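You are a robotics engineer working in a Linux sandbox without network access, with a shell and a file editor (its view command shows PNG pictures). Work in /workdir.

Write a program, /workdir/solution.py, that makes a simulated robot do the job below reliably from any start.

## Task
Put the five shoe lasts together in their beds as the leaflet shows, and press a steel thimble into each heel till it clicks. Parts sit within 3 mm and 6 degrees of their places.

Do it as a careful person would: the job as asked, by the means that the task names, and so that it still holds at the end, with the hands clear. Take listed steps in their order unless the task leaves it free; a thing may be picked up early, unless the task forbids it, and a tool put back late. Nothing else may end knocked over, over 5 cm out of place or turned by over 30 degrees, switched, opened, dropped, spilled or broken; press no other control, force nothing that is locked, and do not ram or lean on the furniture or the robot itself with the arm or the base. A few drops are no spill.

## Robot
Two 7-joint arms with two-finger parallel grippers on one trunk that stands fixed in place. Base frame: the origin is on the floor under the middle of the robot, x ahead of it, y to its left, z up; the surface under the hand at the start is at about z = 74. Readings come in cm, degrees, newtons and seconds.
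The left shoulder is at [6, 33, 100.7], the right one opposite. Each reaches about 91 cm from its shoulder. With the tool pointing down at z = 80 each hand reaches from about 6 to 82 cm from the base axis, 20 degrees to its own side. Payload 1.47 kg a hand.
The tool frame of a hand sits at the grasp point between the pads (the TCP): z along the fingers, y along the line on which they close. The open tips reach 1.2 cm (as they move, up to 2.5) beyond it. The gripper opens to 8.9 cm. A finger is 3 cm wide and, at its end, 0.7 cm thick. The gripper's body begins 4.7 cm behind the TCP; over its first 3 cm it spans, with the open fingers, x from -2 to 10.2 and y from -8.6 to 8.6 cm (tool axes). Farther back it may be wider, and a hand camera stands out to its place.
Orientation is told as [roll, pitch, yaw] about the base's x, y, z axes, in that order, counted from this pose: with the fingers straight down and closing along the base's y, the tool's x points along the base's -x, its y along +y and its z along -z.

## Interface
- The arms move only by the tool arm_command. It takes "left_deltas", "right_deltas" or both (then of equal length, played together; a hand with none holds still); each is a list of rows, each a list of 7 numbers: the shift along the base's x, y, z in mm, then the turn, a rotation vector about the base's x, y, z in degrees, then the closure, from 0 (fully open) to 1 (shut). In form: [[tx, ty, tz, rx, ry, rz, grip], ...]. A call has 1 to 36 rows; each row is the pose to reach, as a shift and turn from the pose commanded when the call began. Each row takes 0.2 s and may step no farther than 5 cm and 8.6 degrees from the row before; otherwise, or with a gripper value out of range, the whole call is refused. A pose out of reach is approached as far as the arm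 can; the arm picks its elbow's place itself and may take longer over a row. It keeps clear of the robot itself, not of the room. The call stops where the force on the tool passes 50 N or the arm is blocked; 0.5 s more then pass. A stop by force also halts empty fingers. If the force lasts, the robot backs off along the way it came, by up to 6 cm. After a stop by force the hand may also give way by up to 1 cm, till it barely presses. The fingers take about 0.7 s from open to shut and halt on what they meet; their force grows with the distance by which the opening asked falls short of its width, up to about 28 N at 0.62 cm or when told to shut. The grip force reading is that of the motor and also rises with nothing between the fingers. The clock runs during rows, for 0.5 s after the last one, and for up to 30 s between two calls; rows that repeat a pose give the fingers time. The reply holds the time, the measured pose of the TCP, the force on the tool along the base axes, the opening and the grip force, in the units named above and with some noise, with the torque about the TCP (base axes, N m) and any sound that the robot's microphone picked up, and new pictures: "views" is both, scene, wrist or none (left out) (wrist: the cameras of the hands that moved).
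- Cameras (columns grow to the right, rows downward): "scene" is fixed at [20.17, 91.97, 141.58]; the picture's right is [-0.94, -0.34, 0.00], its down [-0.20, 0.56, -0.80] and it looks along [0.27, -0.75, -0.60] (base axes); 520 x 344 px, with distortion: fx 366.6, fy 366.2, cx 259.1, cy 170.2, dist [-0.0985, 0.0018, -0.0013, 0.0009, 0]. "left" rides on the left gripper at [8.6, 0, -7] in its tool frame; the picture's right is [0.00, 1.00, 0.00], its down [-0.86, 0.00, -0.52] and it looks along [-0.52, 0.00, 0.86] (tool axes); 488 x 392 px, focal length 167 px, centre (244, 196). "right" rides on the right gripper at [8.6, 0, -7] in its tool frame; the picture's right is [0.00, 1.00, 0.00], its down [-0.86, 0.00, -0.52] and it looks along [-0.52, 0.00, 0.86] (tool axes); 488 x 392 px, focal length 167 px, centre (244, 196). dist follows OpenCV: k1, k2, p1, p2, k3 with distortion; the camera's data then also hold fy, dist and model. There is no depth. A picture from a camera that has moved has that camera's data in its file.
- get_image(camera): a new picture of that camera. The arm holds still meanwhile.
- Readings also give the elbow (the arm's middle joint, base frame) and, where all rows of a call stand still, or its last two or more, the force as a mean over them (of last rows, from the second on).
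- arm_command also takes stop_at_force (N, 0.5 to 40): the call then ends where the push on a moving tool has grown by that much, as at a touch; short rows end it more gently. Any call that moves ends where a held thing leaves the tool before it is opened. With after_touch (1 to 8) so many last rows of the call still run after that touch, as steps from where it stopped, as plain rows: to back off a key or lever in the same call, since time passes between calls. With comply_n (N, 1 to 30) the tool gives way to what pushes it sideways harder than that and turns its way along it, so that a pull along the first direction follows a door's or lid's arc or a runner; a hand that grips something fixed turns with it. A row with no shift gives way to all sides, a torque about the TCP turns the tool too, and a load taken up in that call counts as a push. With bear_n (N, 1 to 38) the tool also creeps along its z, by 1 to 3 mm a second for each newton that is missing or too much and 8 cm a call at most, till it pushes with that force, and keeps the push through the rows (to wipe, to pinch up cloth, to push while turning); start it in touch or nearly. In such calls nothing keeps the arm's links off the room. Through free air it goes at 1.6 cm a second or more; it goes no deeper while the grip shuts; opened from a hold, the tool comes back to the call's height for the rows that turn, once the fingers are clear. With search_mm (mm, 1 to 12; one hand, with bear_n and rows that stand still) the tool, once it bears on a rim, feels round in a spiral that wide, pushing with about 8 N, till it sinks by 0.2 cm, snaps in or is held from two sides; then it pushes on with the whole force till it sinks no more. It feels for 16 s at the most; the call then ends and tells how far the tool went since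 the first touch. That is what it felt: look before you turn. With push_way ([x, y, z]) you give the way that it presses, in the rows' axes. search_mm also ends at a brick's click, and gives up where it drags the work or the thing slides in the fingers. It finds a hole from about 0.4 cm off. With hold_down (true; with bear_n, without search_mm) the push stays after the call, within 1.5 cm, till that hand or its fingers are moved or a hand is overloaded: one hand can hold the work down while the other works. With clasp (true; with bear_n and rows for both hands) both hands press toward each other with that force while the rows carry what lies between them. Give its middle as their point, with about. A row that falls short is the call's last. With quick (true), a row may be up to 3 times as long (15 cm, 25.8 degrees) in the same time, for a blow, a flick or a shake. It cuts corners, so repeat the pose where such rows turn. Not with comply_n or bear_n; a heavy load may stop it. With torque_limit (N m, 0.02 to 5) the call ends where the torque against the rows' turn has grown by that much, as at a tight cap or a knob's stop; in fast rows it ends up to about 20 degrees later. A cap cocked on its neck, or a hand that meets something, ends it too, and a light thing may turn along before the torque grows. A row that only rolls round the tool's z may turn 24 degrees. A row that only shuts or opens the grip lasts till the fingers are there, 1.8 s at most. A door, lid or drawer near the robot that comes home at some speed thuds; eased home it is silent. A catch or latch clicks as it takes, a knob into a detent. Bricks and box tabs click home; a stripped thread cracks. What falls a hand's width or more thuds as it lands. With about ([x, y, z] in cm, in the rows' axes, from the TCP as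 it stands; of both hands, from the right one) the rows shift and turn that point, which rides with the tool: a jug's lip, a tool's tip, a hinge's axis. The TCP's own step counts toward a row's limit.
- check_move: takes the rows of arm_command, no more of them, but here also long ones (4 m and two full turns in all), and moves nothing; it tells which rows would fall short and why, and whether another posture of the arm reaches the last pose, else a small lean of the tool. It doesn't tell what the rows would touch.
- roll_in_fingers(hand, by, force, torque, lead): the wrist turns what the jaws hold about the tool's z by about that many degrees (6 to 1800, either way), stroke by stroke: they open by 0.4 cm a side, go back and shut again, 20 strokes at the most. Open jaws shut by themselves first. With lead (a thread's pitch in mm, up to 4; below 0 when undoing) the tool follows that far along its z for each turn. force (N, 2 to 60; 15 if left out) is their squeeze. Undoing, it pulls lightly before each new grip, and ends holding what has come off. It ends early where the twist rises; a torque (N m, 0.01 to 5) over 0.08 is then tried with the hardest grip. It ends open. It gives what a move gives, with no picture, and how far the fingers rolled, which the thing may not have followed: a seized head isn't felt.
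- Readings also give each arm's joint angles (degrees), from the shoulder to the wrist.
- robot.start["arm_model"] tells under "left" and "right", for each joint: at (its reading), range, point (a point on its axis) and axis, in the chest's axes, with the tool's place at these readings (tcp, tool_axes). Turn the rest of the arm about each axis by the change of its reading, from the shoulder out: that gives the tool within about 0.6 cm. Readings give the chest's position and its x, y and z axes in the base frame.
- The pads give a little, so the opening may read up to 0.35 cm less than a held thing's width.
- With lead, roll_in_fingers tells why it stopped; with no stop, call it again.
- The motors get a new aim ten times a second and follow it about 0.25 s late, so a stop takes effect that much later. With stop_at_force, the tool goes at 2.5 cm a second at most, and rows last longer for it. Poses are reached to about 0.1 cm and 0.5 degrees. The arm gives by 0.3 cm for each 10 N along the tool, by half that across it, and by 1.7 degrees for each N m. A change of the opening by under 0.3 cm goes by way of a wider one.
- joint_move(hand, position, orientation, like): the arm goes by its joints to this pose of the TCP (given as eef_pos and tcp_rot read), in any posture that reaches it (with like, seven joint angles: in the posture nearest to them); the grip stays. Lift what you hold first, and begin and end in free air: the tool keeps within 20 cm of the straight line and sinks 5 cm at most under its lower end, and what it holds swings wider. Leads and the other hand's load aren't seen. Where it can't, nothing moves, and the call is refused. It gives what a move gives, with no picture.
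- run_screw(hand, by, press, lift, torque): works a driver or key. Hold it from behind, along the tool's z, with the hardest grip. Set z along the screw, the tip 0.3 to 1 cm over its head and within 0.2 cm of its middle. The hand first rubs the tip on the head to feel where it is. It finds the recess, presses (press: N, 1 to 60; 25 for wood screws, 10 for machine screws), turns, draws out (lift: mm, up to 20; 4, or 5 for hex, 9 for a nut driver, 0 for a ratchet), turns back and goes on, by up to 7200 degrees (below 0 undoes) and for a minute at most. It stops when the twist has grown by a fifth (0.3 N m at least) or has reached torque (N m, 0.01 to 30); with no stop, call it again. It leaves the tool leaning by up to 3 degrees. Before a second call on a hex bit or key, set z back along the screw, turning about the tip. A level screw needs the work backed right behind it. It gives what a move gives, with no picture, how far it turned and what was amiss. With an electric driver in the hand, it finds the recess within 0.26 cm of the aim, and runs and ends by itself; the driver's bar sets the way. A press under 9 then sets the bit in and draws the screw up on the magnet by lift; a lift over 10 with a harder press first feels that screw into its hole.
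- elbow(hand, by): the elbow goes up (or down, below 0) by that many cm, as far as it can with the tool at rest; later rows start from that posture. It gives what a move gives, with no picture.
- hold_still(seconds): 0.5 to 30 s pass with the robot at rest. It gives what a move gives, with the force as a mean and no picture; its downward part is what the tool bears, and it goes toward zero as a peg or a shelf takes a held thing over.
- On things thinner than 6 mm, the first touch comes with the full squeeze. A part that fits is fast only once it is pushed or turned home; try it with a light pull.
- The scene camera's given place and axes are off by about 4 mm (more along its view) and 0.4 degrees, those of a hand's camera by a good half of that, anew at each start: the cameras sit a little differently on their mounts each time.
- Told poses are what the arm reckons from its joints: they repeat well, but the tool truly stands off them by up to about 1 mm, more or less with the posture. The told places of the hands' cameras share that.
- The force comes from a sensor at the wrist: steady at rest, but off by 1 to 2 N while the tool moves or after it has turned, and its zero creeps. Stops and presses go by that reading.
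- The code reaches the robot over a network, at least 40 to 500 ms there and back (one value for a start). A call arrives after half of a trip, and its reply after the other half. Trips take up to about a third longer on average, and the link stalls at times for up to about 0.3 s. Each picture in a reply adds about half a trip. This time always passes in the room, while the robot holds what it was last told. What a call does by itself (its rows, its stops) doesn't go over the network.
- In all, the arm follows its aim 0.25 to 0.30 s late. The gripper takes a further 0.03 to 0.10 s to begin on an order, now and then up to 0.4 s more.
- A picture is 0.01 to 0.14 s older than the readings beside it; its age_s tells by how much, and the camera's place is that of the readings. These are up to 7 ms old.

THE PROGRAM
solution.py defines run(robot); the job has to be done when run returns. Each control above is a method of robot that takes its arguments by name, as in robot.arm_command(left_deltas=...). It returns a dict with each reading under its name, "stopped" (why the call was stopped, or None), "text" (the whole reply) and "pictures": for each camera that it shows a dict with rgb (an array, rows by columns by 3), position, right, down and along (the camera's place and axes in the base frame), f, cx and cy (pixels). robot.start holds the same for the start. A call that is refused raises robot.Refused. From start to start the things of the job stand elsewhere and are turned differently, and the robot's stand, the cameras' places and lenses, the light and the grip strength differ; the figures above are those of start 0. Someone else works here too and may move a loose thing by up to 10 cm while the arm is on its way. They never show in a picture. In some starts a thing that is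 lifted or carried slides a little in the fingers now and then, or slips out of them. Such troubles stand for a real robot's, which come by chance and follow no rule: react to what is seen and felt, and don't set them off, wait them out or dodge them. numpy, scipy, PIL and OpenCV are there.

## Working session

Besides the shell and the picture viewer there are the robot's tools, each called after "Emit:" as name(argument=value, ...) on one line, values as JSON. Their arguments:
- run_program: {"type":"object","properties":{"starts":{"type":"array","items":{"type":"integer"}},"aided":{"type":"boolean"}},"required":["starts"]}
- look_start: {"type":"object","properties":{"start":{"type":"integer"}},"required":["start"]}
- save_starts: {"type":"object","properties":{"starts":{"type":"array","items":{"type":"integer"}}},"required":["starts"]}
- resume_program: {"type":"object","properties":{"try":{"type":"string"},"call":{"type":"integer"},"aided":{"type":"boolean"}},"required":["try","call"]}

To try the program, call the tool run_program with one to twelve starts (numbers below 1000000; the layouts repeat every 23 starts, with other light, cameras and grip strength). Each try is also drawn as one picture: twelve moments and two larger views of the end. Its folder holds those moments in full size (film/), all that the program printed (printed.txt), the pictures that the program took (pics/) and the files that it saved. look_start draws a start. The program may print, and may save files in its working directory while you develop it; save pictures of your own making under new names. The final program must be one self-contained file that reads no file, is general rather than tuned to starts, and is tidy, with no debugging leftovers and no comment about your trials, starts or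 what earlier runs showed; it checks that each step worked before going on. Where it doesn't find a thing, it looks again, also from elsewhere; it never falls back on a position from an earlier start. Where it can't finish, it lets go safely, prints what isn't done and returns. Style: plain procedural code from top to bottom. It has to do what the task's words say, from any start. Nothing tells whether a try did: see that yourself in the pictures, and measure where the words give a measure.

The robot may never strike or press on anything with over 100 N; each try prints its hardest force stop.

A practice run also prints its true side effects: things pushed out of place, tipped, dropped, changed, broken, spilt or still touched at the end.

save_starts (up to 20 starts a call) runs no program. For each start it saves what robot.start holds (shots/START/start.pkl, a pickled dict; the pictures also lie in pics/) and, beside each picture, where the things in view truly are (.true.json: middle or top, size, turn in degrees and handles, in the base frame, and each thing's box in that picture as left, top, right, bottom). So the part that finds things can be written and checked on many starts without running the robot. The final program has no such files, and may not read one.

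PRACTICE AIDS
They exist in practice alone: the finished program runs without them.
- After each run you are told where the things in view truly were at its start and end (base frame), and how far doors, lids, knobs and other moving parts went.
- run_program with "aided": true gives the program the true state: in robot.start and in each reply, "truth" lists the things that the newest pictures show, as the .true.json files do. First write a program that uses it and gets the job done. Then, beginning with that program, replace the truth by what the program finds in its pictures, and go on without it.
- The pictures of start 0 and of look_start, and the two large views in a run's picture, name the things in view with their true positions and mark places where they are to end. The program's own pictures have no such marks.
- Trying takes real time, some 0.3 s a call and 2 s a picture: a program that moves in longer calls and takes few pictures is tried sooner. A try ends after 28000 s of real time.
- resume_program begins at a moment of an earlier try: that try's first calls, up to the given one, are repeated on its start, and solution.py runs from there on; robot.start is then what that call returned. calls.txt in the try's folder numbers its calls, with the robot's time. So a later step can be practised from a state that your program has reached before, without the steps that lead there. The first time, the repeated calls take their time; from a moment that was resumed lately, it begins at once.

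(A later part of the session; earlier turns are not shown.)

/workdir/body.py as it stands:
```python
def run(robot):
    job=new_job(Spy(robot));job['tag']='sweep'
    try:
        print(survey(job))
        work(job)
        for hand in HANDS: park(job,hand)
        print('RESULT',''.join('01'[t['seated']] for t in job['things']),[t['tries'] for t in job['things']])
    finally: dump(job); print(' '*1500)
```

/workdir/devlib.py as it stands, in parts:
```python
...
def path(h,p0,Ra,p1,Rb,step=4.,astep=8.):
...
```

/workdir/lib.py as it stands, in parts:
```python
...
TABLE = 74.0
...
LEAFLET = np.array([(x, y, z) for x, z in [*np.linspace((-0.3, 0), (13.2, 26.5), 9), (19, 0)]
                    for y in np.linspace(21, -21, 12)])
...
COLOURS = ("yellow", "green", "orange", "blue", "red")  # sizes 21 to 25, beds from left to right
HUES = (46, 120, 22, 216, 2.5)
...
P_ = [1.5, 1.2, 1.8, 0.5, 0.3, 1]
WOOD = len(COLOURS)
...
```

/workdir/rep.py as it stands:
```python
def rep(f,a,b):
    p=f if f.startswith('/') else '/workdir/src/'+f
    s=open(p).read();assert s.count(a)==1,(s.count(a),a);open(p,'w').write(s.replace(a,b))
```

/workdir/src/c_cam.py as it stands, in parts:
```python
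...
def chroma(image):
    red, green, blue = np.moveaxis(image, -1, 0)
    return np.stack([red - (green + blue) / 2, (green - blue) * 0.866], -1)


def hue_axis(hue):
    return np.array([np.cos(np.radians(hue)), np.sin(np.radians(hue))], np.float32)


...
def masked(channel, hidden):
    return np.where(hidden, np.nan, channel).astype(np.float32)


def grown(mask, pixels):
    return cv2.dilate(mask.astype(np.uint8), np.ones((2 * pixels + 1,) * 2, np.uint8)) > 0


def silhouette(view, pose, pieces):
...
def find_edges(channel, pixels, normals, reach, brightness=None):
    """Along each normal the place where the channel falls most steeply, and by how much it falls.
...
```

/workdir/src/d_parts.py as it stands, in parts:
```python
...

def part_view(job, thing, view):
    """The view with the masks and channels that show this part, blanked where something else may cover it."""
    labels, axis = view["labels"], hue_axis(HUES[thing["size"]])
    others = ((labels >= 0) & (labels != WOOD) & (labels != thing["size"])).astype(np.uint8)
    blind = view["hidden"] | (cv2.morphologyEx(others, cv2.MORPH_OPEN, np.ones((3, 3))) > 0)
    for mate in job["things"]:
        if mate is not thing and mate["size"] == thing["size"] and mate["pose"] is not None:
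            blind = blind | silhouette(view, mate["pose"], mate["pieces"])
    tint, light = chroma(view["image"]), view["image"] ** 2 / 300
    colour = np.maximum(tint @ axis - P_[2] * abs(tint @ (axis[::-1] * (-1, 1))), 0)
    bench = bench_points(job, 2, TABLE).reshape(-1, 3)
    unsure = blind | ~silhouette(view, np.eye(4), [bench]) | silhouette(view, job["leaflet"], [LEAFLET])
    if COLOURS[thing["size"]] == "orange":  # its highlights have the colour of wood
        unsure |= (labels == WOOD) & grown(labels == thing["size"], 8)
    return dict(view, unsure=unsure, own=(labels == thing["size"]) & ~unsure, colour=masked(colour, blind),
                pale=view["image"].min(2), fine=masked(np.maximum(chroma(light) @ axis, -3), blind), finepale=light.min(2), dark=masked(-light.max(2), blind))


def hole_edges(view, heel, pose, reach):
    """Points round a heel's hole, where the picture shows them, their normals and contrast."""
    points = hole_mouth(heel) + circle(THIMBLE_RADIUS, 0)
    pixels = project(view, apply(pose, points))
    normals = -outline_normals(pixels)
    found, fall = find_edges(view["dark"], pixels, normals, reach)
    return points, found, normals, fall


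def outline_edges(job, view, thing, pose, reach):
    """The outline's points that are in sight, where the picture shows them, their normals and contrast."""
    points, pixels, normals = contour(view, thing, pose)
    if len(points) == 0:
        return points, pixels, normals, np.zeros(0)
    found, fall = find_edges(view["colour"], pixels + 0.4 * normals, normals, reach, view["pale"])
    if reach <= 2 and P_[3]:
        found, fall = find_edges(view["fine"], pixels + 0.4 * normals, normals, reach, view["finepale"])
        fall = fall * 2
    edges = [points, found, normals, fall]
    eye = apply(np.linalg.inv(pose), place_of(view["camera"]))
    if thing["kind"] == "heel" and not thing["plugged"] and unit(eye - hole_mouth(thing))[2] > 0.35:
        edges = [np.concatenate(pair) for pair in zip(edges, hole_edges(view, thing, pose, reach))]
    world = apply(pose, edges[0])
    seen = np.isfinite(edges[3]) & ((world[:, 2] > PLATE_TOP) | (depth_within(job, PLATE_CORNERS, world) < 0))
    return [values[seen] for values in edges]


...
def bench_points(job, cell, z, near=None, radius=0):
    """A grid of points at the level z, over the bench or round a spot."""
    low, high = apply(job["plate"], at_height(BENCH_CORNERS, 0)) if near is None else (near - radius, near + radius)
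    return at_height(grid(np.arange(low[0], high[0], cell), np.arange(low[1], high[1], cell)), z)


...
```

```bash
cd /workdir && python - <<'EOF'
import sys;sys.path.insert(0,'/workdir')
from rep import rep
s=open('src/d_parts.py').read()
a=s.index('def part_view');b=s.index('def hole_edges')
s=s[:a]+'''def part_view(job, thing, view):
    """The view with the masks and channels that show this part, blanked where something else may cover it."""
    def channels(image, choosiness):
        tint = chroma(image)
        colour = np.maximum(tint @ axis - choosiness * abs(tint @ (axis[::-1] * (-1, 1))), -3)
        return masked(colour, blind), image.min(2)

    labels, axis = view["labels"], hue_axis(HUES[thing["size"]])
    others = ((labels >= 0) & (labels != WOOD) & (labels != thing["size"])).astype(np.uint8)
    blind = view["hidden"] | (cv2.morphologyEx(others, cv2.MORPH_OPEN, np.ones((3, 3))) > 0)
    for mate in job["things"]:
        if mate is not thing and mate["size"] == thing["size"] and mate["pose"] is not None:
            blind = blind | silhouette(view, mate["pose"], mate["pieces"])
    bench = bench_points(job, 2, TABLE).reshape(-1, 3)
    unsure = blind | ~silhouette(view, np.eye(4), [bench]) | silhouette(view, job["leaflet"], [LEAFLET])
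    if COLOURS[thing["size"]] == "orange":  # its highlights have the colour of wood
        unsure |= (labels == WOOD) & grown(labels == thing["size"], 8)
    light = view["image"] ** 2 / 150
    return dict(view, unsure=unsure, own=(labels == thing["size"]) & ~unsure, dark=masked(-light.max(2), blind),
                coarse=channels(view["image"], 1), fine=channels(light, P_[2]))


'''+s[b:]
a=s.index('    found, fall = find_edges(view["colour"]');b=s.index('    edges = [points, found')
s=s[:a]+'''    colour, brightness = view["coarse" if reach > 2 else "fine"]
    found, fall = find_edges(colour, pixels + 0.4 * normals, normals, reach, brightness)
'''+s[b:]
open('src/d_parts.py','w').write(s)
EOF
(OMP_NUM_THREADS=1 python t7.py "[[.6,.5,0,0],[1,.6,0,0]]" > h.txt 2>&1 &  sleep 1; OMP_NUM_THREADS=1 python t7.py "[[.6,.5,1,1],[1,.5,.5,1]]" > f.txt 2>&1; wait); cat h.txt f.txt
```

```text
[0.6, 0.5, 0, 0]
forepart+  [0.96 0.98 0.04 0.01 0.05 0.19 0.66 0.13 0.75 0.04 0.03 0.06 0.45 0.88 0.09] [0.93 0.95 0.66]
forepart-  [0.94 0.95 0.04 0.01 0.03 0.26 0.07 0.05 0.93 0.04 0.05 0.04 0.27 0.16 0.33] [0.84 0.81 0.89]
heel-      [0.91 0.86 0.07 0.05 0.04 0.18 0.45 0.83 0.85 0.06 0.09 0.03 0.31 0.8  0.83] [0.82 0.64 0.66]
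heel+      [0.9  0.86 0.03 0.01 0.02 0.25 0.45 0.24 0.81 0.03 0.04 0.02 0.26 0.6  0.38] [0.87 0.79 0.67]
plate [0.72 0.07 0.05 0.05 0.31 0.99 0.85] 0.6467065868263473 [ 0.01  0.   -0.    0.    0.04  0.09  0.08  0.09  0.13  0.12  0.05  0.08  0.08]
   0.88 [0.05 0.05 0.14] [-0.14  0.97  0.17]   0.98 [ 0.31 -0.03  0.1 ] [-0.01 -1.16  0.57]   0.93 [ 0.11 -0.04  0.1 ] [ 0.08 -0.3   0.55]
[1, 0.6, 0, 0]
forepart+  [0.96 0.98 0.04 0.01 0.05 0.19 0.6  0.12 0.74 0.04 0.03 0.07 0.44 0.84 0.1 ] [0.94 0.93 0.66]
forepart-  [0.94 0.94 0.05 0.02 0.04 0.27 0.08 0.06 0.93 0.04 0.05 0.04 0.28 0.18 0.33] [0.84 0.82 0.89]
heel-      [0.91 0.86 0.07 0.05 0.04 0.18 0.47 0.89 0.85 0.06 0.09 0.03 0.31 0.82 0.83] [0.81 0.65 0.66]
heel+      [0.9  0.86 0.03 0.01 0.02 0.27 0.52 0.25 0.81 0.03 0.04 0.02 0.27 0.65 0.38] [0.87 0.79 0.66]
plate [0.72 0.07 0.05 0.06 0.33 0.99 0.85] 0.6506024096385542 [ 0.01 -0.   -0.    0.01  0.04  0.09  0.08  0.09  0.13  0.12  0.05  0.08  0.08]
   0.87 [0.07 0.05 0.15] [-0.23  0.92  0.14]   1.00 [ 0.3  -0.03  0.11] [-0.04 -1.    0.6 ]   0.93 [ 0.13 -0.04  0.1 ] [-0.02 -0.42  0.64]
[0.6, 0.5, 1, 1]
forepart+  [0.96 0.98 0.04 0.01 0.05 0.12 0.7  0.1  0.75 0.04 0.03 0.07 0.41 0.98 0.22] [0.95 0.96 0.68]
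forepart-  [0.93 0.94 0.05 0.02 0.04 0.25 0.08 0.04 0.93 0.04 0.05 0.03 0.31 0.15 0.33] [0.85 0.8  0.87]
heel-      [0.91 0.87 0.06 0.05 0.07 0.16 0.61 0.76 0.85 0.06 0.11 0.04 0.28 0.85 1.11] [0.86 0.68 0.67]
heel+      [0.9  0.88 0.03 0.01 0.02 0.28 0.65 0.24 0.82 0.03 0.04 0.02 0.33 0.87 0.42] [0.86 0.77 0.66]
plate [0.72 0.08 0.05 0.08 0.32 1.76 0.81] 0.6706586826347305 [0.02 0.01 0.01 0.01 0.05 0.09 0.09 0.1  0.14 0.13 0.05 0.09 0.08]
   0.89 [0.07 0.04 0.16] [-0.45  0.38  0.31]   0.93 [ 0.3   0.03 -0.04] [ 0.2  -1.83  0.06]   0.93 [ 0.22 -0.03  0.16] [ 0.11 -0.58  0.49]
[1, 0.5, 0.5, 1]
forepart+  [0.96 0.98 0.04 0.01 0.05 0.13 0.67 0.11 0.76 0.03 0.02 0.06 0.36 0.84 0.17] [0.95 0.93 0.68]
forepart-  [0.94 0.95 0.04 0.01 0.04 0.24 0.08 0.04 0.93 0.04 0.05 0.04 0.26 0.18 0.33] [0.84 0.81 0.89]
heel-      [0.91 0.87 0.06 0.04 0.05 0.17 0.48 0.64 0.84 0.06 0.1  0.04 0.28 0.82 1.03] [0.85 0.74 0.67]
heel+      [0.91 0.89 0.02 0.01 0.02 0.26 0.6  0.25 0.82 0.03 0.04 0.02 0.3  0.69 0.4 ] [0.88 0.79 0.66]
plate [0.72 0.08 0.05 0.05 0.32 1.36 0.8 ] 0.6287425149700598 [0.02 0.01 0.   0.01 0.03 0.09 0.09 0.08 0.15 0.13 0.04 0.09 0.11]
   0.86 [0.11 0.05 0.17] [-0.33  0.41  0.11]   0.94 [ 0.33 -0.01  0.04] [-0.05 -1.65  0.41]   0.93 [ 0.25 -0.04  0.17] [ 0.02 -0.82  0.62]
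```

```bash
cd /workdir && wc -l src/*.py body.py && cat src/a_base.py
```

```text
  277 src/a_base.py
  225 src/b_arm.py
  218 src/c_cam.py
  197 src/d_parts.py
   38 src/dev.py
  175 src/e_small.py
  109 src/f_plan.py
  184 src/g_survey.py
  381 src/h_work.py
    8 body.py
 1812 total
"""Put five shoe lasts together in their beds and press a thimble into each heel.

Lengths are in cm, angles in degrees, forces in N. Poses are 4 x 4 matrices in the base frame.
Both halves of a last share one frame: origin on the sole under the dovetail, x toward the toe, z up.
A thimble's frame has its origin in its foot and z toward its flange.
"""
import itertools

import cv2
import numpy as np
from scipy.interpolate import CubicSpline
from scipy.ndimage import gaussian_filter1d
from scipy.spatial.transform import Rotation

# ---------------------------------------------------------------- the robot

HANDS = ("left", "right")
OTHER = {"left": "right", "right": "left"}
SIDE = {"left": 1, "right": -1}
SHOULDER = {"left": np.array([6, 33, 100.7]), "right": np.array([6, -33, 100.7])}
UPPER_ARM, FOREARM, WRIST_OFFSET, HAND_LENGTH = 29.77, 35.1, 7.6, 24.68
UPPER_ARM_CRANK, FOREARM_CRANK = 10.16, 12.75
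OPEN, EMPTY = 8.9, 0.6
CAMERA_MOUNT = np.array([[0, -0.85627, -0.51653, 8.57],
                         [1, 0, 0, 0],
                         [0, -0.51653, 0.85627, -7.03],
                         [0, 0, 0, 1]])
X, Y, Z = np.eye(3)
POINT_DOWN = np.diag([-1.0, 1, -1, 1])

# ---------------------------------------------------------------- the bench

TABLE = 74.0
BED_FLOOR = TABLE + 1.2
PLATE_TOP = TABLE + 1.7
# The plate is screwed to the bench. Its frame is that of the middle last, and these are given in it.
PLATE_CORNERS = ((-9.5, -19.4), (10.9, 19.4))
BENCH_CORNERS = ((-23.6, -46.0), (38.0, 64.0))
WALL_Y = -55.0
BED_STEP = (0.265, -7.4, 0)
BED_GROWTH = np.array([0.0422, 0.0268])
BED_OUTLINE = np.array([
    (-6.59, 0.55), (-6.65, -0.26), (-6.35, -1.00), (-5.83, -1.60), (-5.13, -1.94), (-4.40, -2.12),
    (-3.65, -2.20), (-2.91, -2.22), (-2.16, -2.21), (-1.43, -2.15), (-0.70, -2.10), (0.04, -2.09),
    (0.77, -2.14), (1.50, -2.24), (2.22, -2.39), (2.93, -2.61), (3.66, -2.74), (4.41, -2.81),
    (5.16, -2.80), (5.90, -2.73), (6.64, -2.58), (7.36, -2.34), (8.04, -1.99), (8.65, -1.50),
    (9.11, -0.84), (9.14, -0.03), (8.68, 0.60), (8.15, 1.14), (7.54, 1.58), (6.90, 1.96),
    (6.21, 2.26), (5.51, 2.52), (4.78, 2.70), (4.04, 2.79), (3.29, 2.81), (2.54, 2.77),
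    (1.81, 2.68), (1.07, 2.60), (0.34, 2.49), (-0.39, 2.40), (-1.13, 2.34), (-1.86, 2.29),
    (-2.59, 2.26), (-3.33, 2.22), (-4.08, 2.19), (-4.83, 2.07), (-5.55, 1.79), (-6.17, 1.30)])
BLOCK_HEIGHT = 1.6
LEAFLET = np.array([(x, y, z) for x, z in [*np.linspace((-0.3, 0), (13.2, 26.5), 9), (19, 0)]
                    for y in np.linspace(21, -21, 12)])

# ---------------------------------------------------------------- the parts

COLOURS = ("yellow", "green", "orange", "blue", "red")  # sizes 21 to 25, beds from left to right
HUES = (46, 120, 22, 216, 2.5)
PALENESS = (0.5, 0.05, 0.6, 0.1, 0.25)  # the saturation under which a pixel is not of that colour
P_ = [1.5, 1.2, 1.8, 0.5, 0.3, 1]
WOOD = len(COLOURS)
# Cross-sections of size 23: share of the length, middle y, bottom z, top z, half widths at SECTION_LEVELS.
SECTION_LEVELS = np.array([0, 0.07, 0.25, 0.5, 0.76, 0.94, 1])
SECTIONS = {
    "forepart": np.array([
        [0.000, 0.18, 0.00, 5.18, 1.84, 2.07, 2.15, 1.95, 1.62, 1.32, 1.19],
        [0.056, 0.20, 0.00, 5.39, 1.93, 2.07, 2.18, 2.00, 1.67, 1.36, 1.17],
        [0.206, 0.20, 0.00, 4.55, 2.05, 2.26, 2.37, 2.20, 1.78, 1.29, 0.97],
        [0.362, 0.07, 0.00, 3.45, 2.32, 2.53, 2.63, 2.46, 1.96, 1.38, 1.02],
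        [0.539, -0.07, 0.02, 2.50, 2.36, 2.57, 2.63, 2.49, 2.00, 1.30, 0.88],
        [0.717, -0.24, 0.05, 2.09, 2.07, 2.20, 2.26, 2.14, 1.74, 1.21, 0.80],
        [0.858, -0.37, 0.07, 1.84, 1.55, 1.63, 1.66, 1.56, 1.23, 0.82, 0.50],
        [0.953, -0.45, 0.08, 1.53, 0.89, 0.91, 0.94, 0.87, 0.69, 0.41, 0.21],
        [0.997, -0.43, 0.07, 1.15, 0.36, 0.39, 0.37, 0.34, 0.28, 0.18, 0.06],
        [1.008, -0.42, 0.07, 0.99, 0.19, 0.19, 0.19, 0.16, 0.13, 0.08, 0.03]]),
    "heel": np.array([
        [-1.005, 0.00, 0.00, 5.52, 0.25, 0.33, 0.38, 0.35, 0.24, 0.10, 0.05],
        [-0.996, 0.00, 0.00, 5.54, 0.44, 0.50, 0.53, 0.49, 0.36, 0.29, 0.25],
        [-0.948, 0.00, 0.00, 5.58, 0.96, 1.05, 1.12, 1.05, 0.87, 0.69, 0.64],
        [-0.852, 0.00, 0.00, 5.60, 1.45, 1.56, 1.67, 1.51, 1.23, 1.04, 0.95],
        [-0.702, 0.00, 0.00, 5.60, 1.74, 1.88, 1.96, 1.81, 1.52, 1.26, 1.15],
        [-0.495, 0.00, 0.00, 5.60, 1.84, 1.99, 2.07, 1.91, 1.60, 1.31, 1.19],
        [-0.250, 0.07, 0.00, 5.60, 1.84, 1.98, 2.07, 1.91, 1.62, 1.32, 1.20],
        [0.000, 0.19, 0.00, 5.60, 1.84, 2.05, 2.14, 1.95, 1.63, 1.33, 1.22]])}
LENGTH_SHARE = {"forepart": 0.58, "heel": 0.42}
TONGUE_DEPTH = 0.73
HEEL_HEIGHT = 5.6
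HOLE_FROM_BACK = 2.58
THIMBLE_LENGTH, THIMBLE_RADIUS, FLANGE_RADIUS, FLANGE_THICKNESS, BORE_RADIUS = 2.8, 0.6, 0.8, 0.2, 0.42
# Centre of mass, and the directions that point down when the thing is at rest, upright first.
CENTRES = {"forepart": (3.25, 0.05, 1.7), "heel": (-3.08, 0.04, 2.64), "thimble": (0, 0, 1.5)}
RESTS = {
    "forepart": ((0, 0, -1), (0.36, 0.73, 0.58), (0.19, -0.83, 0.52), (0.44, 0, 0.9), (-0.92, 0.39, 0),
                 (-0.88, -0.48, 0)),
    "heel": ((0, 0, -1), (-0.08, 0.98, 0.19), (0.03, -0.98, 0.19), (1, 0, 0), (0, 0, 1)),
    "thimble": ((0, 0, -1), (1, 0, -0.08), (0, 0, 1))}
# Ways to grip size 23: the point between the pads, the line on which they close, the width there,
# how far the fingers reach below the point, and a cost.
GRIPS = {
    "forepart": (((3.3, 0.05, 1.3), Y, 5.3, 0.6, 0), ((1.5, 0.2, 2.6), Y, 4.5, 0.6, 15)),
    "heel": (((-2.6, 0.05, 1.5), Y, 4.35, 0.7, 0), ((-2.6, 0.05, 3.2), Y, 3.85, 0.7, 12),
             ((-3.2, 0, 3), X, 6.45, 1.2, 5), ((-2.6, 0.05, 2.8), Z, 5.6, 1.2, 30)),
    "thimble": (((0, 0, 2.7), Y, 1.6, 1.1, 0), ((0, 0, 2.7), Y, 1.6, 0.6, 8), ((0, 0, 1.4), Y, 1.4, 0.45, 10))}


# ---------------------------------------------------------------- geometry

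def norm(v):
    return np.linalg.norm(v, axis=-1)


def unit(v):
    return v / np.maximum(norm(v), 1e-9)[..., None]


def dot(a, b):
    return (a * b).sum(-1)


def across(v, axis):
    """The share of v that is square to the axis."""
    return v - dot(v, axis)[..., None] * axis


def angle_about(a, b, axis):
    return np.degrees(np.arctan2(dot(np.cross(a, b), axis), dot(a, b)))


def angle_between(a, b):
    return np.degrees(np.arccos(np.clip(dot(unit(a), unit(b)), -1, 1)))


def shift(v):
    v = np.asarray(v, float)
    pose = np.tile(np.eye(4), v.shape[:-1] + (1, 1))
    pose[..., :3, 3] = v
    return pose


def turn(vector):
    vector = np.asarray(vector, float)
    pose = shift(0 * vector)
    matrices = Rotation.from_rotvec(vector.reshape(-1, 3), degrees=True).as_matrix()
    pose[..., :3, :3] = matrices.reshape(vector.shape + (3,))
    return pose


def turn_onto(a, b):
    """The least turn that takes the direction a onto b."""
    axis = np.cross(a, b)
    return turn((unit(axis) if norm(axis) > 1e-6 else X) * angle_between(a, b))


def turn_between(a, b):
    """The rotation vector, in base axes, from pose a to pose b."""
    return Rotation.from_matrix(b[:3, :3] @ a[:3, :3].T).as_rotvec(degrees=True)


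def about(point, rotation):
    return shift(point) @ rotation @ shift(-np.asarray(point))


def place_of(pose):
    return pose[..., :3, 3]


def apply(pose, points):
    return np.asarray(points) @ pose[:3, :3].T + pose[:3, 3]


def apply_each(poses, points):
    return points @ np.swapaxes(poses[..., :3, :3], -1, -2) + place_of(poses)[..., None, :]


def at_height(xy, z):
    xy = np.asarray(xy, float)
    return np.concatenate([xy, np.zeros(xy.shape[:-1] + (1,)) + np.asarray(z)[..., None]], -1)


def grid(*axes):
    return np.stack(np.meshgrid(*axes, indexing="ij"), -1)


def box_corners(low, high):
    return np.array(list(itertools.product(*zip(low, high))), float)


def outline_normals(outline):
    tangent = unit(np.roll(outline, -1, -2) - np.roll(outline, 1, -2))
    return np.stack([tangent[..., 1], -tangent[..., 0]], -1)


# ---------------------------------------------------------------- shapes

def last_lofts(kind, size):
    """Rings of points, in order along x, for the body and, on a forepart, the tongue."""
    table = SECTIONS[kind]
    x = np.outer(table[:, 0], np.ones(7)) * (21 + size) / 1.5 * LENGTH_SHARE[kind]
    z = table[:, 2:3] + (table[:, 3:4] - table[:, 2:3]) * SECTION_LEVELS
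    flanks = []
    for side in (1, -1):
        flank = np.stack([x, (table[:, 1:2] + side * table[:, 4:]) * (5.2 + 0.15 * size) / 5.5, z], -1)
        for axis in (0, 1):
            count = flank.shape[axis]
            spline = CubicSpline(np.arange(count), flank, axis=axis, bc_type="natural")
            flank = spline(np.arange(0, count - 0.9, 0.5))
        flanks.append(flank[:, ::side])
    lofts = [np.concatenate(flanks, 1)]
    if kind == "forepart":
        heights = (0.37, 2.3, 4.5, 4.7, 4.7, 4.5, 2.3, 0.37)
        widths = (1, 1, 1, 0.2, -0.2, -1, -1, -1)
        lofts.append(np.array([[(depth, half * w, h) for w, h in zip(widths, heights)]
                               for depth, half in ((-TONGUE_DEPTH, 0.59), (0, 0.33))]))
    return lofts


def circle(radius, z, count=24):
    angles = np.linspace(0, 2 * np.pi, count, endpoint=False)
    return at_height(radius * np.stack([np.cos(angles), np.sin(angles)], -1), z)


def thimble_lofts():
    neck = THIMBLE_LENGTH - FLANGE_THICKNESS
    return [np.array([circle(THIMBLE_RADIUS, 0), circle(THIMBLE_RADIUS, neck)]),
            np.array([circle(FLANGE_RADIUS, neck), circle(FLANGE_RADIUS, THIMBLE_LENGTH)])]


def mesh_edges(lofts):
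    """One row for each directed edge: its two corners, its own face and the face across it."""
    faces, first = [], 0
    for loft in lofts:
        index = first + np.arange(loft[..., 0].size).reshape(loft.shape[:2])
        beside = np.roll(index, -1, 1)
        faces += list(np.stack([index[:-1], beside[:-1], beside[1:], index[1:]], -1).reshape(-1, 4))
        faces += [index[0, ::-1], index[-1]]
        first += index.size
    owner = {edge: i for i, face in enumerate(faces) for edge in zip(face, np.roll(face, -1))}
    return np.array([(a, b, face, owner[b, a]) for (a, b), face in owner.items()])


def new_thing(kind, size=None):
    """A forepart, heel or thimble whose pose is not known yet."""
    centre = np.array(CENTRES[kind], float)
    if kind == "thimble":
        name, size, lofts = "thimble", None, thimble_lofts()
    else:
        name, lofts = f"{COLOURS[size]} {kind}", last_lofts(kind, size)
        centre[0] *= (21 + size) / 23
    pieces = [lofts[0][:8], lofts[0][7:], lofts[1]] if kind == "forepart" else lofts
    return {"name": name, "kind": kind, "size": size, "centre": centre, "pose": None, "last_seen": None,
            "failed": [], "tries": 0, "seated": False, "plugged": False, "doubted": False,
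            "points": np.concatenate([loft.reshape(-1, 3) for loft in lofts]),
            "edges": mesh_edges(lofts), "pieces": [piece.reshape(-1, 3) for piece in pieces]}


def hole_mouth(heel):
    return np.array([heel["points"][:, 0].min() + HOLE_FROM_BACK, 0, HEEL_HEIGHT])


def centre_of(thing):
    return apply(thing["pose"], thing["centre"])


def bed_pose(job, size):
    return job["plate"] @ shift(np.multiply(BED_STEP, size - 2))


def bed_outlines():
    return np.array([BED_OUTLINE * (1 + BED_GROWTH * k) + np.multiply(BED_STEP[:2], k) for k in range(-2, 3)])


def depth_within(job, corners, points):
    """How far the points lie inside a rectangle of the plate's frame."""
    local = apply(np.linalg.inv(job["plate"]), points)[..., :2]
    return np.minimum(local - corners[0], corners[1] - local).min(-1)
```

```bash
cd /workdir && cat src/b_arm.py src/c_cam.py
```

```text
# ---------------------------------------------------------------- kinematics, with the elbow up

def solve_arm(hand, poses):
    """For tool poses: joint angles, the reach to spare (below 0 if out of reach), elbow and wrist."""
    axis, shoulder = poses[..., :3, 2], SHOULDER[hand]
    hand_root = place_of(poses) - HAND_LENGTH * axis
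    outward = unit(across((hand_root - shoulder) * (1, 1, 0), axis))
    for _ in range(14):
        wrist = hand_root - WRIST_OFFSET * outward
        span, ahead = norm(wrist - shoulder), unit(wrist - shoulder)
        above = unit(across(Z, ahead))
        dip = np.arccos(np.clip((span ** 2 + FOREARM ** 2 - UPPER_ARM ** 2) / (2 * span * FOREARM), -1, 1))
        dip = dip[..., None]
        roll_dip = dip + np.radians(FOREARM_CRANK)
        forearm = np.cos(roll_dip) * ahead - np.sin(roll_dip) * above
        outward = unit(outward + unit(across(forearm, axis)))
    elbow = wrist - FOREARM * (np.cos(dip) * ahead - np.sin(dip) * above)
    heading = unit(ahead * (1, 1, 0))
    hinge, sign = np.cross(Z, heading), -SIDE[hand]
    joints = np.stack([
        sign * angle_about(X, heading, Z),
        angle_about(Z, elbow - shoulder, hinge) - UPPER_ARM_CRANK,
        0 * span,
        angle_about(elbow - shoulder, wrist - elbow, hinge) + UPPER_ARM_CRANK + FOREARM_CRANK,
        sign * angle_about(hinge, np.cross(forearm, axis), forearm),
        angle_between(forearm, axis),
        sign * angle_about(outward, poses[..., :3, 0], axis)], -1)
    usable = ((abs(joints[..., 6]) < 167) & (abs(joints[..., 5] - 72) < 54) & (abs(joints[..., 4]) < 120)
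              & (angle_between(outward, across(forearm, axis)) < 3) & (span > 21))
    return joints, np.where(usable, UPPER_ARM + FOREARM - 0.5 - span, -10), elbow, wrist


def pose_of_joints(hand, joints):
    """The tool poses for rows of joint angles."""
    q = np.moveaxis(np.asarray(joints, float), -1, 0)[..., None]
    sign = -SIDE[hand]
    return (shift(SHOULDER[hand]) @ turn(sign * q[0] * Z) @ turn(q[1] * Y) @ turn(sign * q[2] * Z)
            @ shift(apply(turn(UPPER_ARM_CRANK * Y), UPPER_ARM * Z)) @ turn(q[3] * Y)
            @ shift(apply(turn(-FOREARM_CRANK * Y), FOREARM * Z)) @ turn(sign * q[4] * Z) @ turn(q[5] * Y)
            @ shift((-WRIST_OFFSET, 0, HAND_LENGTH)) @ turn((sign * q[6] + 180) * Z))


def upright_tool(place, yaw):
    return shift(place) @ turn(yaw * Z) @ POINT_DOWN


# ---------------------------------------------------------------- clearance

def tip_reach(gap):
    """How far the fingertips stand beyond the TCP at this opening."""
    return np.sqrt(5.47 ** 2 - (gap / 2 - 0.95) ** 2) - 3.0


def hand_balls(gap):
    """Balls (x, y, z, radius) that cover the hand, in the tool frame. All but the fingers' are padded."""
    tip, half = tip_reach(gap), gap / 2
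    balls = [(9.4, 0, -8.4, 2.4), (7, 0, -10, 1.6), (5, 0, -11.5, 1.6), (-4, 0, -9.3, 3), (-4, 0, -11.5, 3)]
    balls += [(0, 0, z, 5.2) for z in (-13.5, -17, -21, -25)]
    for side in (1, -1):
        balls += [(x, side * (half + 0.35), tip - 0.33, 0.37) for x in (-1.2, -0.6, 0, 0.6, 1.2)]
        balls += [(x, side * (half + 0.58), tip - up, 0.65) for x in (-1, 0, 1) for up in (1.3, 2.2, 3.1, 4)]
        balls += [(0, side * (half + 0.6), tip - 5.4, 1.4), (0, side * (3.8 + 0.4 * gap), tip - 6.9, 1.7)]
        balls += [(0, side * y, z, r) for y in (1, 3) for z, r in ((-7, 2.5), (-10, 3.6))]
    return np.array(balls)


def solid(pose, points, pad=0.0):
    """A convex obstacle round the points: its bounding planes and its bounding ball."""
    normals = unit(np.array([n for n in itertools.product((-3, -1, 0, 1, 3), repeat=3)
                             if 3 in np.abs(n) and (0 in n or 1 not in np.abs(n))], float)) @ pose[:3, :3].T
    points = apply(pose, points)
    middle = (points.min(0) + points.max(0)) / 2
    return normals, (points @ normals.T).max(0) + pad, middle, norm(points - middle).max() + pad


def half_space(point, normal):
    return normal[None], np.array([dot(point, normal)]), point, np.inf


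def obstacles(job, hand, without=()):
    """Everything that this hand must keep off, but for the things named. Bench and plate come first."""
    plate, (low, high) = job["plate"], PLATE_CORNERS
    found = [half_space(TABLE * Z, Z), solid(plate, box_corners((*low, -2), (*high, PLATE_TOP - BED_FLOOR))),
             half_space(apply(plate, WALL_Y * Y), plate[:3, 1]), solid(job["leaflet"], LEAFLET, 0.3), *job["clutter"]]
    for thing in job["things"]:
        if thing["pose"] is not None and not any(thing is other for other in without):
            found += [solid(thing["pose"], piece) for piece in thing["pieces"]]
    if hand:
        found.append(solid(park_pose(OTHER[hand]), box_corners((-30, -9, -32), (11, 9, 3)), 1.0))
    return found


def ball_clearance(solids, centres, radii):
    """The least distance, up to 3 cm, from each row of balls to the solids."""
    radii = np.broadcast_to(radii, centres.shape[:-1]).ravel()
    flat = centres.reshape(-1, 3)
    squares = dot(flat, flat)
    least = np.full(len(flat), 3.0)
    for normals, offsets, middle, size in solids:
        near = np.flatnonzero(squares - 2 * flat @ middle + middle @ middle < (size + radii + 3) ** 2)
        if len(near):
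            least[near] = np.minimum(least[near], (flat[near] @ normals.T - offsets).max(1) - radii[near])
    return least.reshape(centres.shape[:-1]).min(-1)


def hand_clearance(solids, poses, gap, load=None):
    """The clearance of the hand and its load (points in the tool frame) at each of the tool poses."""
    balls = hand_balls(gap)
    if load is not None:
        balls = np.concatenate([balls, np.c_[load, np.full(len(load), 0.3)]])
    return ball_clearance(solids, apply_each(poses, balls[:, :3]), balls[:, 3])


def arm_clearance(solids, elbow, wrist):
    return ball_clearance(solids, np.stack([wrist, (wrist + elbow) / 2, elbow], -2), (8, 9, 10.5))


def clearance(solids, hand, poses, gap, load=None):
    return np.minimum(hand_clearance(solids, poses, gap, load), arm_clearance(solids, *solve_arm(hand, poses)[2:]))


# ---------------------------------------------------------------- moving

def note(job, reply):
    job["readings"].update({key: value for key, value in reply.items() if key != "pictures"})
    return reply


def told_pose(job, hand):
    pose = shift(job["readings"][f"{hand}_eef_pos"])
    pose[:3, :3] = Rotation.from_euler("xyz", job["readings"][f"{hand}_tcp_rot"], degrees=True).as_matrix()
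    return pose @ POINT_DOWN


def tool_pose(job, hand):
    return shift(job["arm_offset"][hand] + job["tool_offset"][hand]) @ told_pose(job, hand)


def finger_gap(job, hand):
    return float(np.clip(job["readings"][f"{hand}_finger_gap"], 0, OPEN))


def send(job, hand, steps, **options):
    """Play rows of (shift, turn) with the present grip."""
    rows = [[float(v) for v in (*np.multiply(step[:3], 10), *step[3:], job["closure"][hand])] for step in steps]
    return note(job, job["robot"].arm_command(**{f"{hand}_deltas": rows}, **options))


def move_by(job, hand, way, rotation=(0, 0, 0), speed=12.0, **options):
    """A straight move that starts and ends softly."""
    count = int(np.clip(np.ceil(max(norm(way) / (0.2 * speed), norm(rotation) / 4)), 1, 34))
    shares = (1 - np.cos(np.pi * np.arange(1, count + 1) / count)) / 2
    return send(job, hand, np.outer(np.r_[shares, 1, 1], np.r_[way, rotation]), **options)


def move_to(job, hand, goal, **options):
    here = tool_pose(job, hand)
    return move_by(job, hand, place_of(goal) - place_of(here), turn_between(here, goal), **options)


def set_gap(job, hand, gap):
    job["closure"][hand] = float(np.clip(1 - gap / OPEN, 0, 1))
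    return send(job, hand, np.zeros((1, 6)))


def drawn_back(hand, pose, distance):
    """The pose raised, and pulled in as far as the arm's reach asks."""
    inward = unit((SHOULDER[hand] - place_of(pose)) * (1, 1, 0))
    poses = shift(distance * (Z + np.outer(np.linspace(0, 1, 11), inward))) @ pose
    return poses[np.argmax(solve_arm(hand, poses)[1] > 0.3)]


def travel(job, hand, goal, load=None, without=()):
    """Go to a pose in free air by the joints, on the shortest clear route. Tells whether it got there."""
    layers = obstacles(job, hand, without), [half_space((TABLE + HEEL_HEIGHT - 0.6) * Z, Z)]
    gap = finger_gap(job, hand)
    for rise_here, rise_there in sorted(itertools.product((0, 3, 7, 11, 16), repeat=2), key=sum):
        here = tool_pose(job, hand)
        ends = ((here, rise_here), (goal, rise_there))
        route = np.array([drawn_back(hand, pose, rise) for pose, rise in ends if rise] + [goal])
        joints, spare, _, _ = solve_arm(hand, route)
        if spare.min() < -0.3:
            continue
        stations = np.r_[[job["readings"][f"{hand}_joint angles"]], joints]
        path = np.concatenate([np.linspace(a, b, 40) for a, b in zip(stations, stations[1:])])
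        poses = pose_of_joints(hand, path)
        if all(keeps_clear(clearance(solids, hand, poses, gap, load), poses) for solids in layers):
            if all(swing(job, hand, pose, like) for pose, like in zip(route, joints)):
                return True
            if finger_gap(job, hand) < gap - 1:
                break
    return False


def keeps_clear(room, poses):
    """Whether a path has room enough. It may have less only while it rises from its start or sinks to its end."""
    needs = [room[end] - 0.3 + 0.3 * norm(across(place_of(poses) - place_of(poses[end]), Z)) for end in (0, -1)]
    return (room >= np.minimum(np.minimum(*needs), 1.2)).all()


def swing(job, hand, goal, like):
    place = place_of(goal) - job["arm_offset"][hand] - job["tool_offset"][hand]
    angles = Rotation.from_matrix((goal @ POINT_DOWN)[:3, :3]).as_euler("xyz", degrees=True)
    try:
        note(job, job["robot"].joint_move(hand=hand, position=place.tolist(), orientation=angles.tolist(),
                                          like=like.tolist()))
    except job["robot"].Refused:
        return False
    return norm(place_of(tool_pose(job, hand)) - place_of(goal)) < 1.0


def park_pose(hand):
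    return upright_tool(SHOULDER[hand] + (29, 0, 14), 180)


def park(job, hand):
    goal = park_pose(hand)
    return norm(place_of(tool_pose(job, hand)) - place_of(goal)) < 1.0 or travel(job, hand, goal)


def go(job, hand, goal, load=None, without=()):
    """Travel with the other arm out of the way."""
    return park(job, OTHER[hand]) and travel(job, hand, goal, load, without)


# ---------------------------------------------------------------- pictures

def chroma(image):
    red, green, blue = np.moveaxis(image, -1, 0)
    return np.stack([red - (green + blue) / 2, (green - blue) * 0.866], -1)


def hue_axis(hue):
    return np.array([np.cos(np.radians(hue)), np.sin(np.radians(hue))], np.float32)


def white_balanced(rgb):
    """The picture scaled so that its commonest tint, that of the bench, is a mid grey."""
    image = rgb.astype(np.float32)
    samples = image[:300:3, ::3].reshape(-1, 3) + 1
    samples = samples[(samples.min(1) > 0.62 * samples.max(1)) & (samples.mean(1) > 0.6 * samples.mean())]
    tints = samples / samples.mean(1, keepdims=True)
    white = np.median(tints, 0)
    for _ in range(3):
        apart = abs(tints - white).max(1)
        white = np.median(tints[apart <= np.median(apart)], 0)
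    return image * (150 / np.median(samples.mean(1)) / white).astype(np.float32)


def colour_labels(image):
    """For each pixel the index of its part colour, WOOD, or -1."""
    hue, saturation, value = cv2.split(cv2.cvtColor(cv2.GaussianBlur(image, (0, 0), 0.7), cv2.COLOR_RGB2HSV))
    labels = np.full(hue.shape, -1, np.int8)
    bands = ((WOOD, 22, 90, 0.25), (0, 40, 62, 0.42), (1, 90, 160, 0.2), (2, 13, 28, 0.55), (3, 195, 235, 0.36),
             (4, -12, 12, 0.42))
    for label, low, high, least in bands:
        labels[((hue - low) % 360 < high - low) & (saturation > least) & (saturation * value > 12)] = label
    return labels


def make_view(job, hand, picture):
    camera = shift(picture["position"])
    axes = np.array([picture["right"], picture["down"], picture["along"]], float).T
    camera[:3, :3] = Rotation.from_matrix(axes).as_matrix()
    image = white_balanced(picture["rgb"])
    view = {"hand": hand, "told": camera, "image": image, "labels": colour_labels(image),
            "focal": picture["f"], "middle": np.array([picture["cx"], picture["cy"]]) - 0.5,
            "gap": finger_gap(job, hand)}
    locate_view(job, view)
    return view


def camera_pose(view, arm_offset, mount_error):
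    return shift(arm_offset) @ view["told"] @ shift(mount_error[:3]) @ turn(mount_error[3:])


def locate_view(job, view):
    """Apply the calibration to a view, and mark the pixels that its own hand hides."""
    hand = view["hand"]
    view["camera"] = camera_pose(view, job["arm_offset"][hand], job["mount_error"][hand])
    view["tool"] = shift(job["arm_offset"][hand]) @ view["told"] @ np.linalg.inv(CAMERA_MOUNT)
    tip, half = tip_reach(view["gap"]), view["gap"] / 2
    finger = box_corners((-1.55, half, tip - 4.6), (1.55, half + 1.25, tip - 0.9))
    finger = np.r_[finger, box_corners((-1.55, half, tip - 1), (1.55, half + 0.7, tip))]
    link = np.r_[box_corners((-1.4, half, tip - 6.5), (1.4, half + 1.4, tip - 4)),
                 box_corners((-1, 1, -7), (1, 5 + 0.45 * view["gap"], tip - 5.8))]
    body = box_corners((-2, -5.2, -7.5), (2.1, 5.2, -4.6))
    fingers = [finger, link, finger * (1, -1, 1), link * (1, -1, 1)]
    view["palm"] = grown(silhouette(view, view["tool"], [body]), 2)
    view["hidden"] = grown(silhouette(view, view["tool"], fingers), 2) | view["palm"]


def look(job, hand):
    view = make_view(job, hand, job["robot"].get_image(camera=hand)["pictures"][hand])
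    job["tool_offset"][hand] += place_of(view["tool"]) - place_of(tool_pose(job, hand))
    return view


def project(view, points, camera=None):
    camera = view["camera"] if camera is None else camera
    local = (points - place_of(camera)) @ camera[:3, :3]
    return local[..., :2] / np.maximum(local[..., 2:], 0.3) * view["focal"] + view["middle"]


def back_project(view, pixel, z):
    """Where the ray through a pixel meets the level z."""
    ray = view["camera"][:3, :3] @ np.r_[(pixel - view["middle"]) / view["focal"], 1]
    eye = place_of(view["camera"])
    return eye + ray * (z - eye[2]) / min(ray[2], -1e-3)


def sample(channel, pixels):
    """The channel's values at a 2-D array of pixels; NaN outside the picture."""
    return cv2.remap(channel, pixels.astype(np.float32), None, cv2.INTER_LINEAR, borderValue=(np.nan,) * 4)


def masked(channel, hidden):
    return np.where(hidden, np.nan, channel).astype(np.float32)


def grown(mask, pixels):
    return cv2.dilate(mask.astype(np.uint8), np.ones((2 * pixels + 1,) * 2, np.uint8)) > 0


def silhouette(view, pose, pieces):
    mask = np.zeros(view["labels"].shape, np.uint8)
    for piece in pieces:
        points = apply(pose, piece)
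        points = points[(points - place_of(view["camera"])) @ view["camera"][:3, 2] > 0.3]
        if len(points):
            pixels = np.round(project(view, points).clip(-6000, 6000) * 4).astype(np.int32)
            cv2.fillConvexPoly(mask, cv2.convexHull(pixels), 1, shift=2)
    return mask > 0


def find_edges(channel, pixels, normals, reach, brightness=None):
    """Along each normal the place where the channel falls most steeply, and by how much it falls.

    A change of brightness, which is sharper than one of colour, counts where it goes with the fall."""
    steps = np.arange(-reach - 2, reach + 2.01, 0.25)
    lines = pixels[:, None] + steps[:, None] * normals[:, None]
    profiles = sample(channel, lines)
    seen = np.isfinite(profiles).all(1)
    profiles = np.nan_to_num(profiles)
    slope = -gaussian_filter1d(profiles, 3, axis=1, order=1, mode="nearest")
    if brightness is not None:
        change = gaussian_filter1d(np.nan_to_num(sample(brightness, lines)), 3, axis=1, order=1, mode="nearest")
        slope = np.maximum(slope, 0) ** P_[1] * (np.maximum(slope, 0) + P_[0] * abs(change)) ** (1 - P_[1])
    row, peak = np.arange(len(pixels)), slope[:, 8:-8].argmax(1) + 8
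    before, top, after = slope[row, peak - 1], slope[row, peak], slope[row, peak + 1]
    offset = steps[peak] + 0.25 * np.clip((before - after) / (2 * (before - 2 * top + after) - 1e-6), -1, 1)
    fall = (profiles[row, peak - 8] - profiles[row, peak + 8]) * (top >= np.maximum(before, after))
    return pixels + offset[:, None] * normals, np.where(seen, fall, np.nan)


def robust_step(misfit, values, spread, scale):
    """One Gauss-Newton step that discounts misfits beyond the scale and keeps values within their spread."""
    errors = misfit(values)
    slopes = np.stack([(misfit(values + 1e-3 * step) - errors) * 1e3 for step in np.eye(len(values))], -1)
    prior = 0.25 / np.square(spread)
    step = np.zeros(len(values))
    for _ in range(3):
        weighted = slopes.T / (1 + ((errors + slopes @ step) / scale) ** 2)
        step = -np.linalg.solve(weighted @ slopes + np.diag(prior), weighted @ errors + prior * values)
    return values + step


def top_down(views, channels, points):
    """The channels of all views sampled at a 2-D array of points; NaN where a view does not see them."""
    return np.array([sample(masked(channel, view["hidden"]), project(view, points))
                     for view, channel in zip(views, channels)])


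def mean_seen(values, axis=0):
    return np.nansum(values, axis) / np.maximum(np.isfinite(values).sum(axis), 1)


# ---------------------------------------------------------------- the plate, and calibrating on it

def find_plate(views):
    """The plate's rough pose from the pattern of its five wooden beds, or None."""
    cell = 0.25
    xs, ys = np.arange(20, 100, cell), np.arange(-60, 60, cell)
    wood = top_down(views, [view["labels"] == WOOD for view in views], at_height(grid(xs, ys), PLATE_TOP))
    wood = mean_seen(wood).astype(np.float32)
    best, pose = 0.6, None
    for yaw in np.arange(-20, 21, 2):
        pattern = np.zeros((104, 168), np.float32)
        outlines = apply(turn(yaw * Z), at_height(bed_outlines(), 0))[..., 1::-1] / cell + (84, 52)
        cv2.fillPoly(pattern, list(np.round(outlines).astype(np.int32)), 1)
        _, score, _, (column, row) = cv2.minMaxLoc(cv2.matchTemplate(wood, pattern, cv2.TM_CCOEFF_NORMED))
        if score > best:
            best, pose = score, shift((xs[row + 52], ys[column + 84], BED_FLOOR)) @ turn(yaw * Z)
    return pose


def bed_edges(view, camera, plate, reach):
    """Points of the beds' outlines (plate frame), where the picture shows them, and their normals there."""
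    outlines = bed_outlines()
    points, outward = outlines.reshape(-1, 2), outline_normals(outlines).reshape(-1, 2)
    eye = apply(np.linalg.inv(plate), place_of(camera))
    points = at_height(points, (PLATE_TOP - BED_FLOOR) * (dot(eye[:2] - points, outward) > 0))
    pixels = project(view, apply(plate, points), camera)
    normals = -outline_normals(pixels.reshape(outlines.shape)).reshape(-1, 2)
    light = view["image"] if reach > 2 else view["image"] ** 2 / 300
    covered = view["hidden"] | ((view["labels"] >= 0) & (view["labels"] != WOOD))
    found, fall = find_edges(masked(light[..., 0] - light[..., 2], covered), pixels, normals, reach)
    good = fall > 12
    return points[good], found[good], normals[good]


def calibrate(job, views):
    """Fit the plate's pose, each camera's seat on its mount and each arm's offset to the beds' outlines."""
    rough = job["plate"]

    def plate_at(values):
        return shift((*values[:2], 0)) @ rough @ turn(values[2] * Z)

    def camera_at(values, view):
        own = values[3:].reshape(2, 9)[HANDS.index(view["hand"])]
        return camera_pose(view, own[:3], own[3:])

    def misfit(values):
        plate = plate_at(values)
        return np.concatenate([dot(project(view, apply(plate, points), camera_at(values, view)) - found, normals)
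                               for view, (points, found, normals) in zip(views, edges)])

    values = np.zeros(21)
    spread = np.r_[2, 2, 3, np.tile([0.05, 0.05, 0.02, 0.3, 0.3, 0.5, 0.3, 0.3, 0.3], 2)]
    for reach in (7, 5, 4, 3, 2, 1.5, 1.5):
        edges = [bed_edges(view, camera_at(values, view), plate_at(values), reach) for view in views]
        values = robust_step(misfit, values, spread, reach / 4)
    errors = abs(misfit(values))
    if len(errors) < 300 or np.median(errors) > 0.45:
        return False
    job["plate"] = plate_at(values)
    for hand, own in zip(HANDS, values[3:].reshape(2, 9)):
        job["arm_offset"][hand], job["mount_error"][hand] = own[:3], own[3:]
    for view in views:
        locate_view(job, view)
    return True
```

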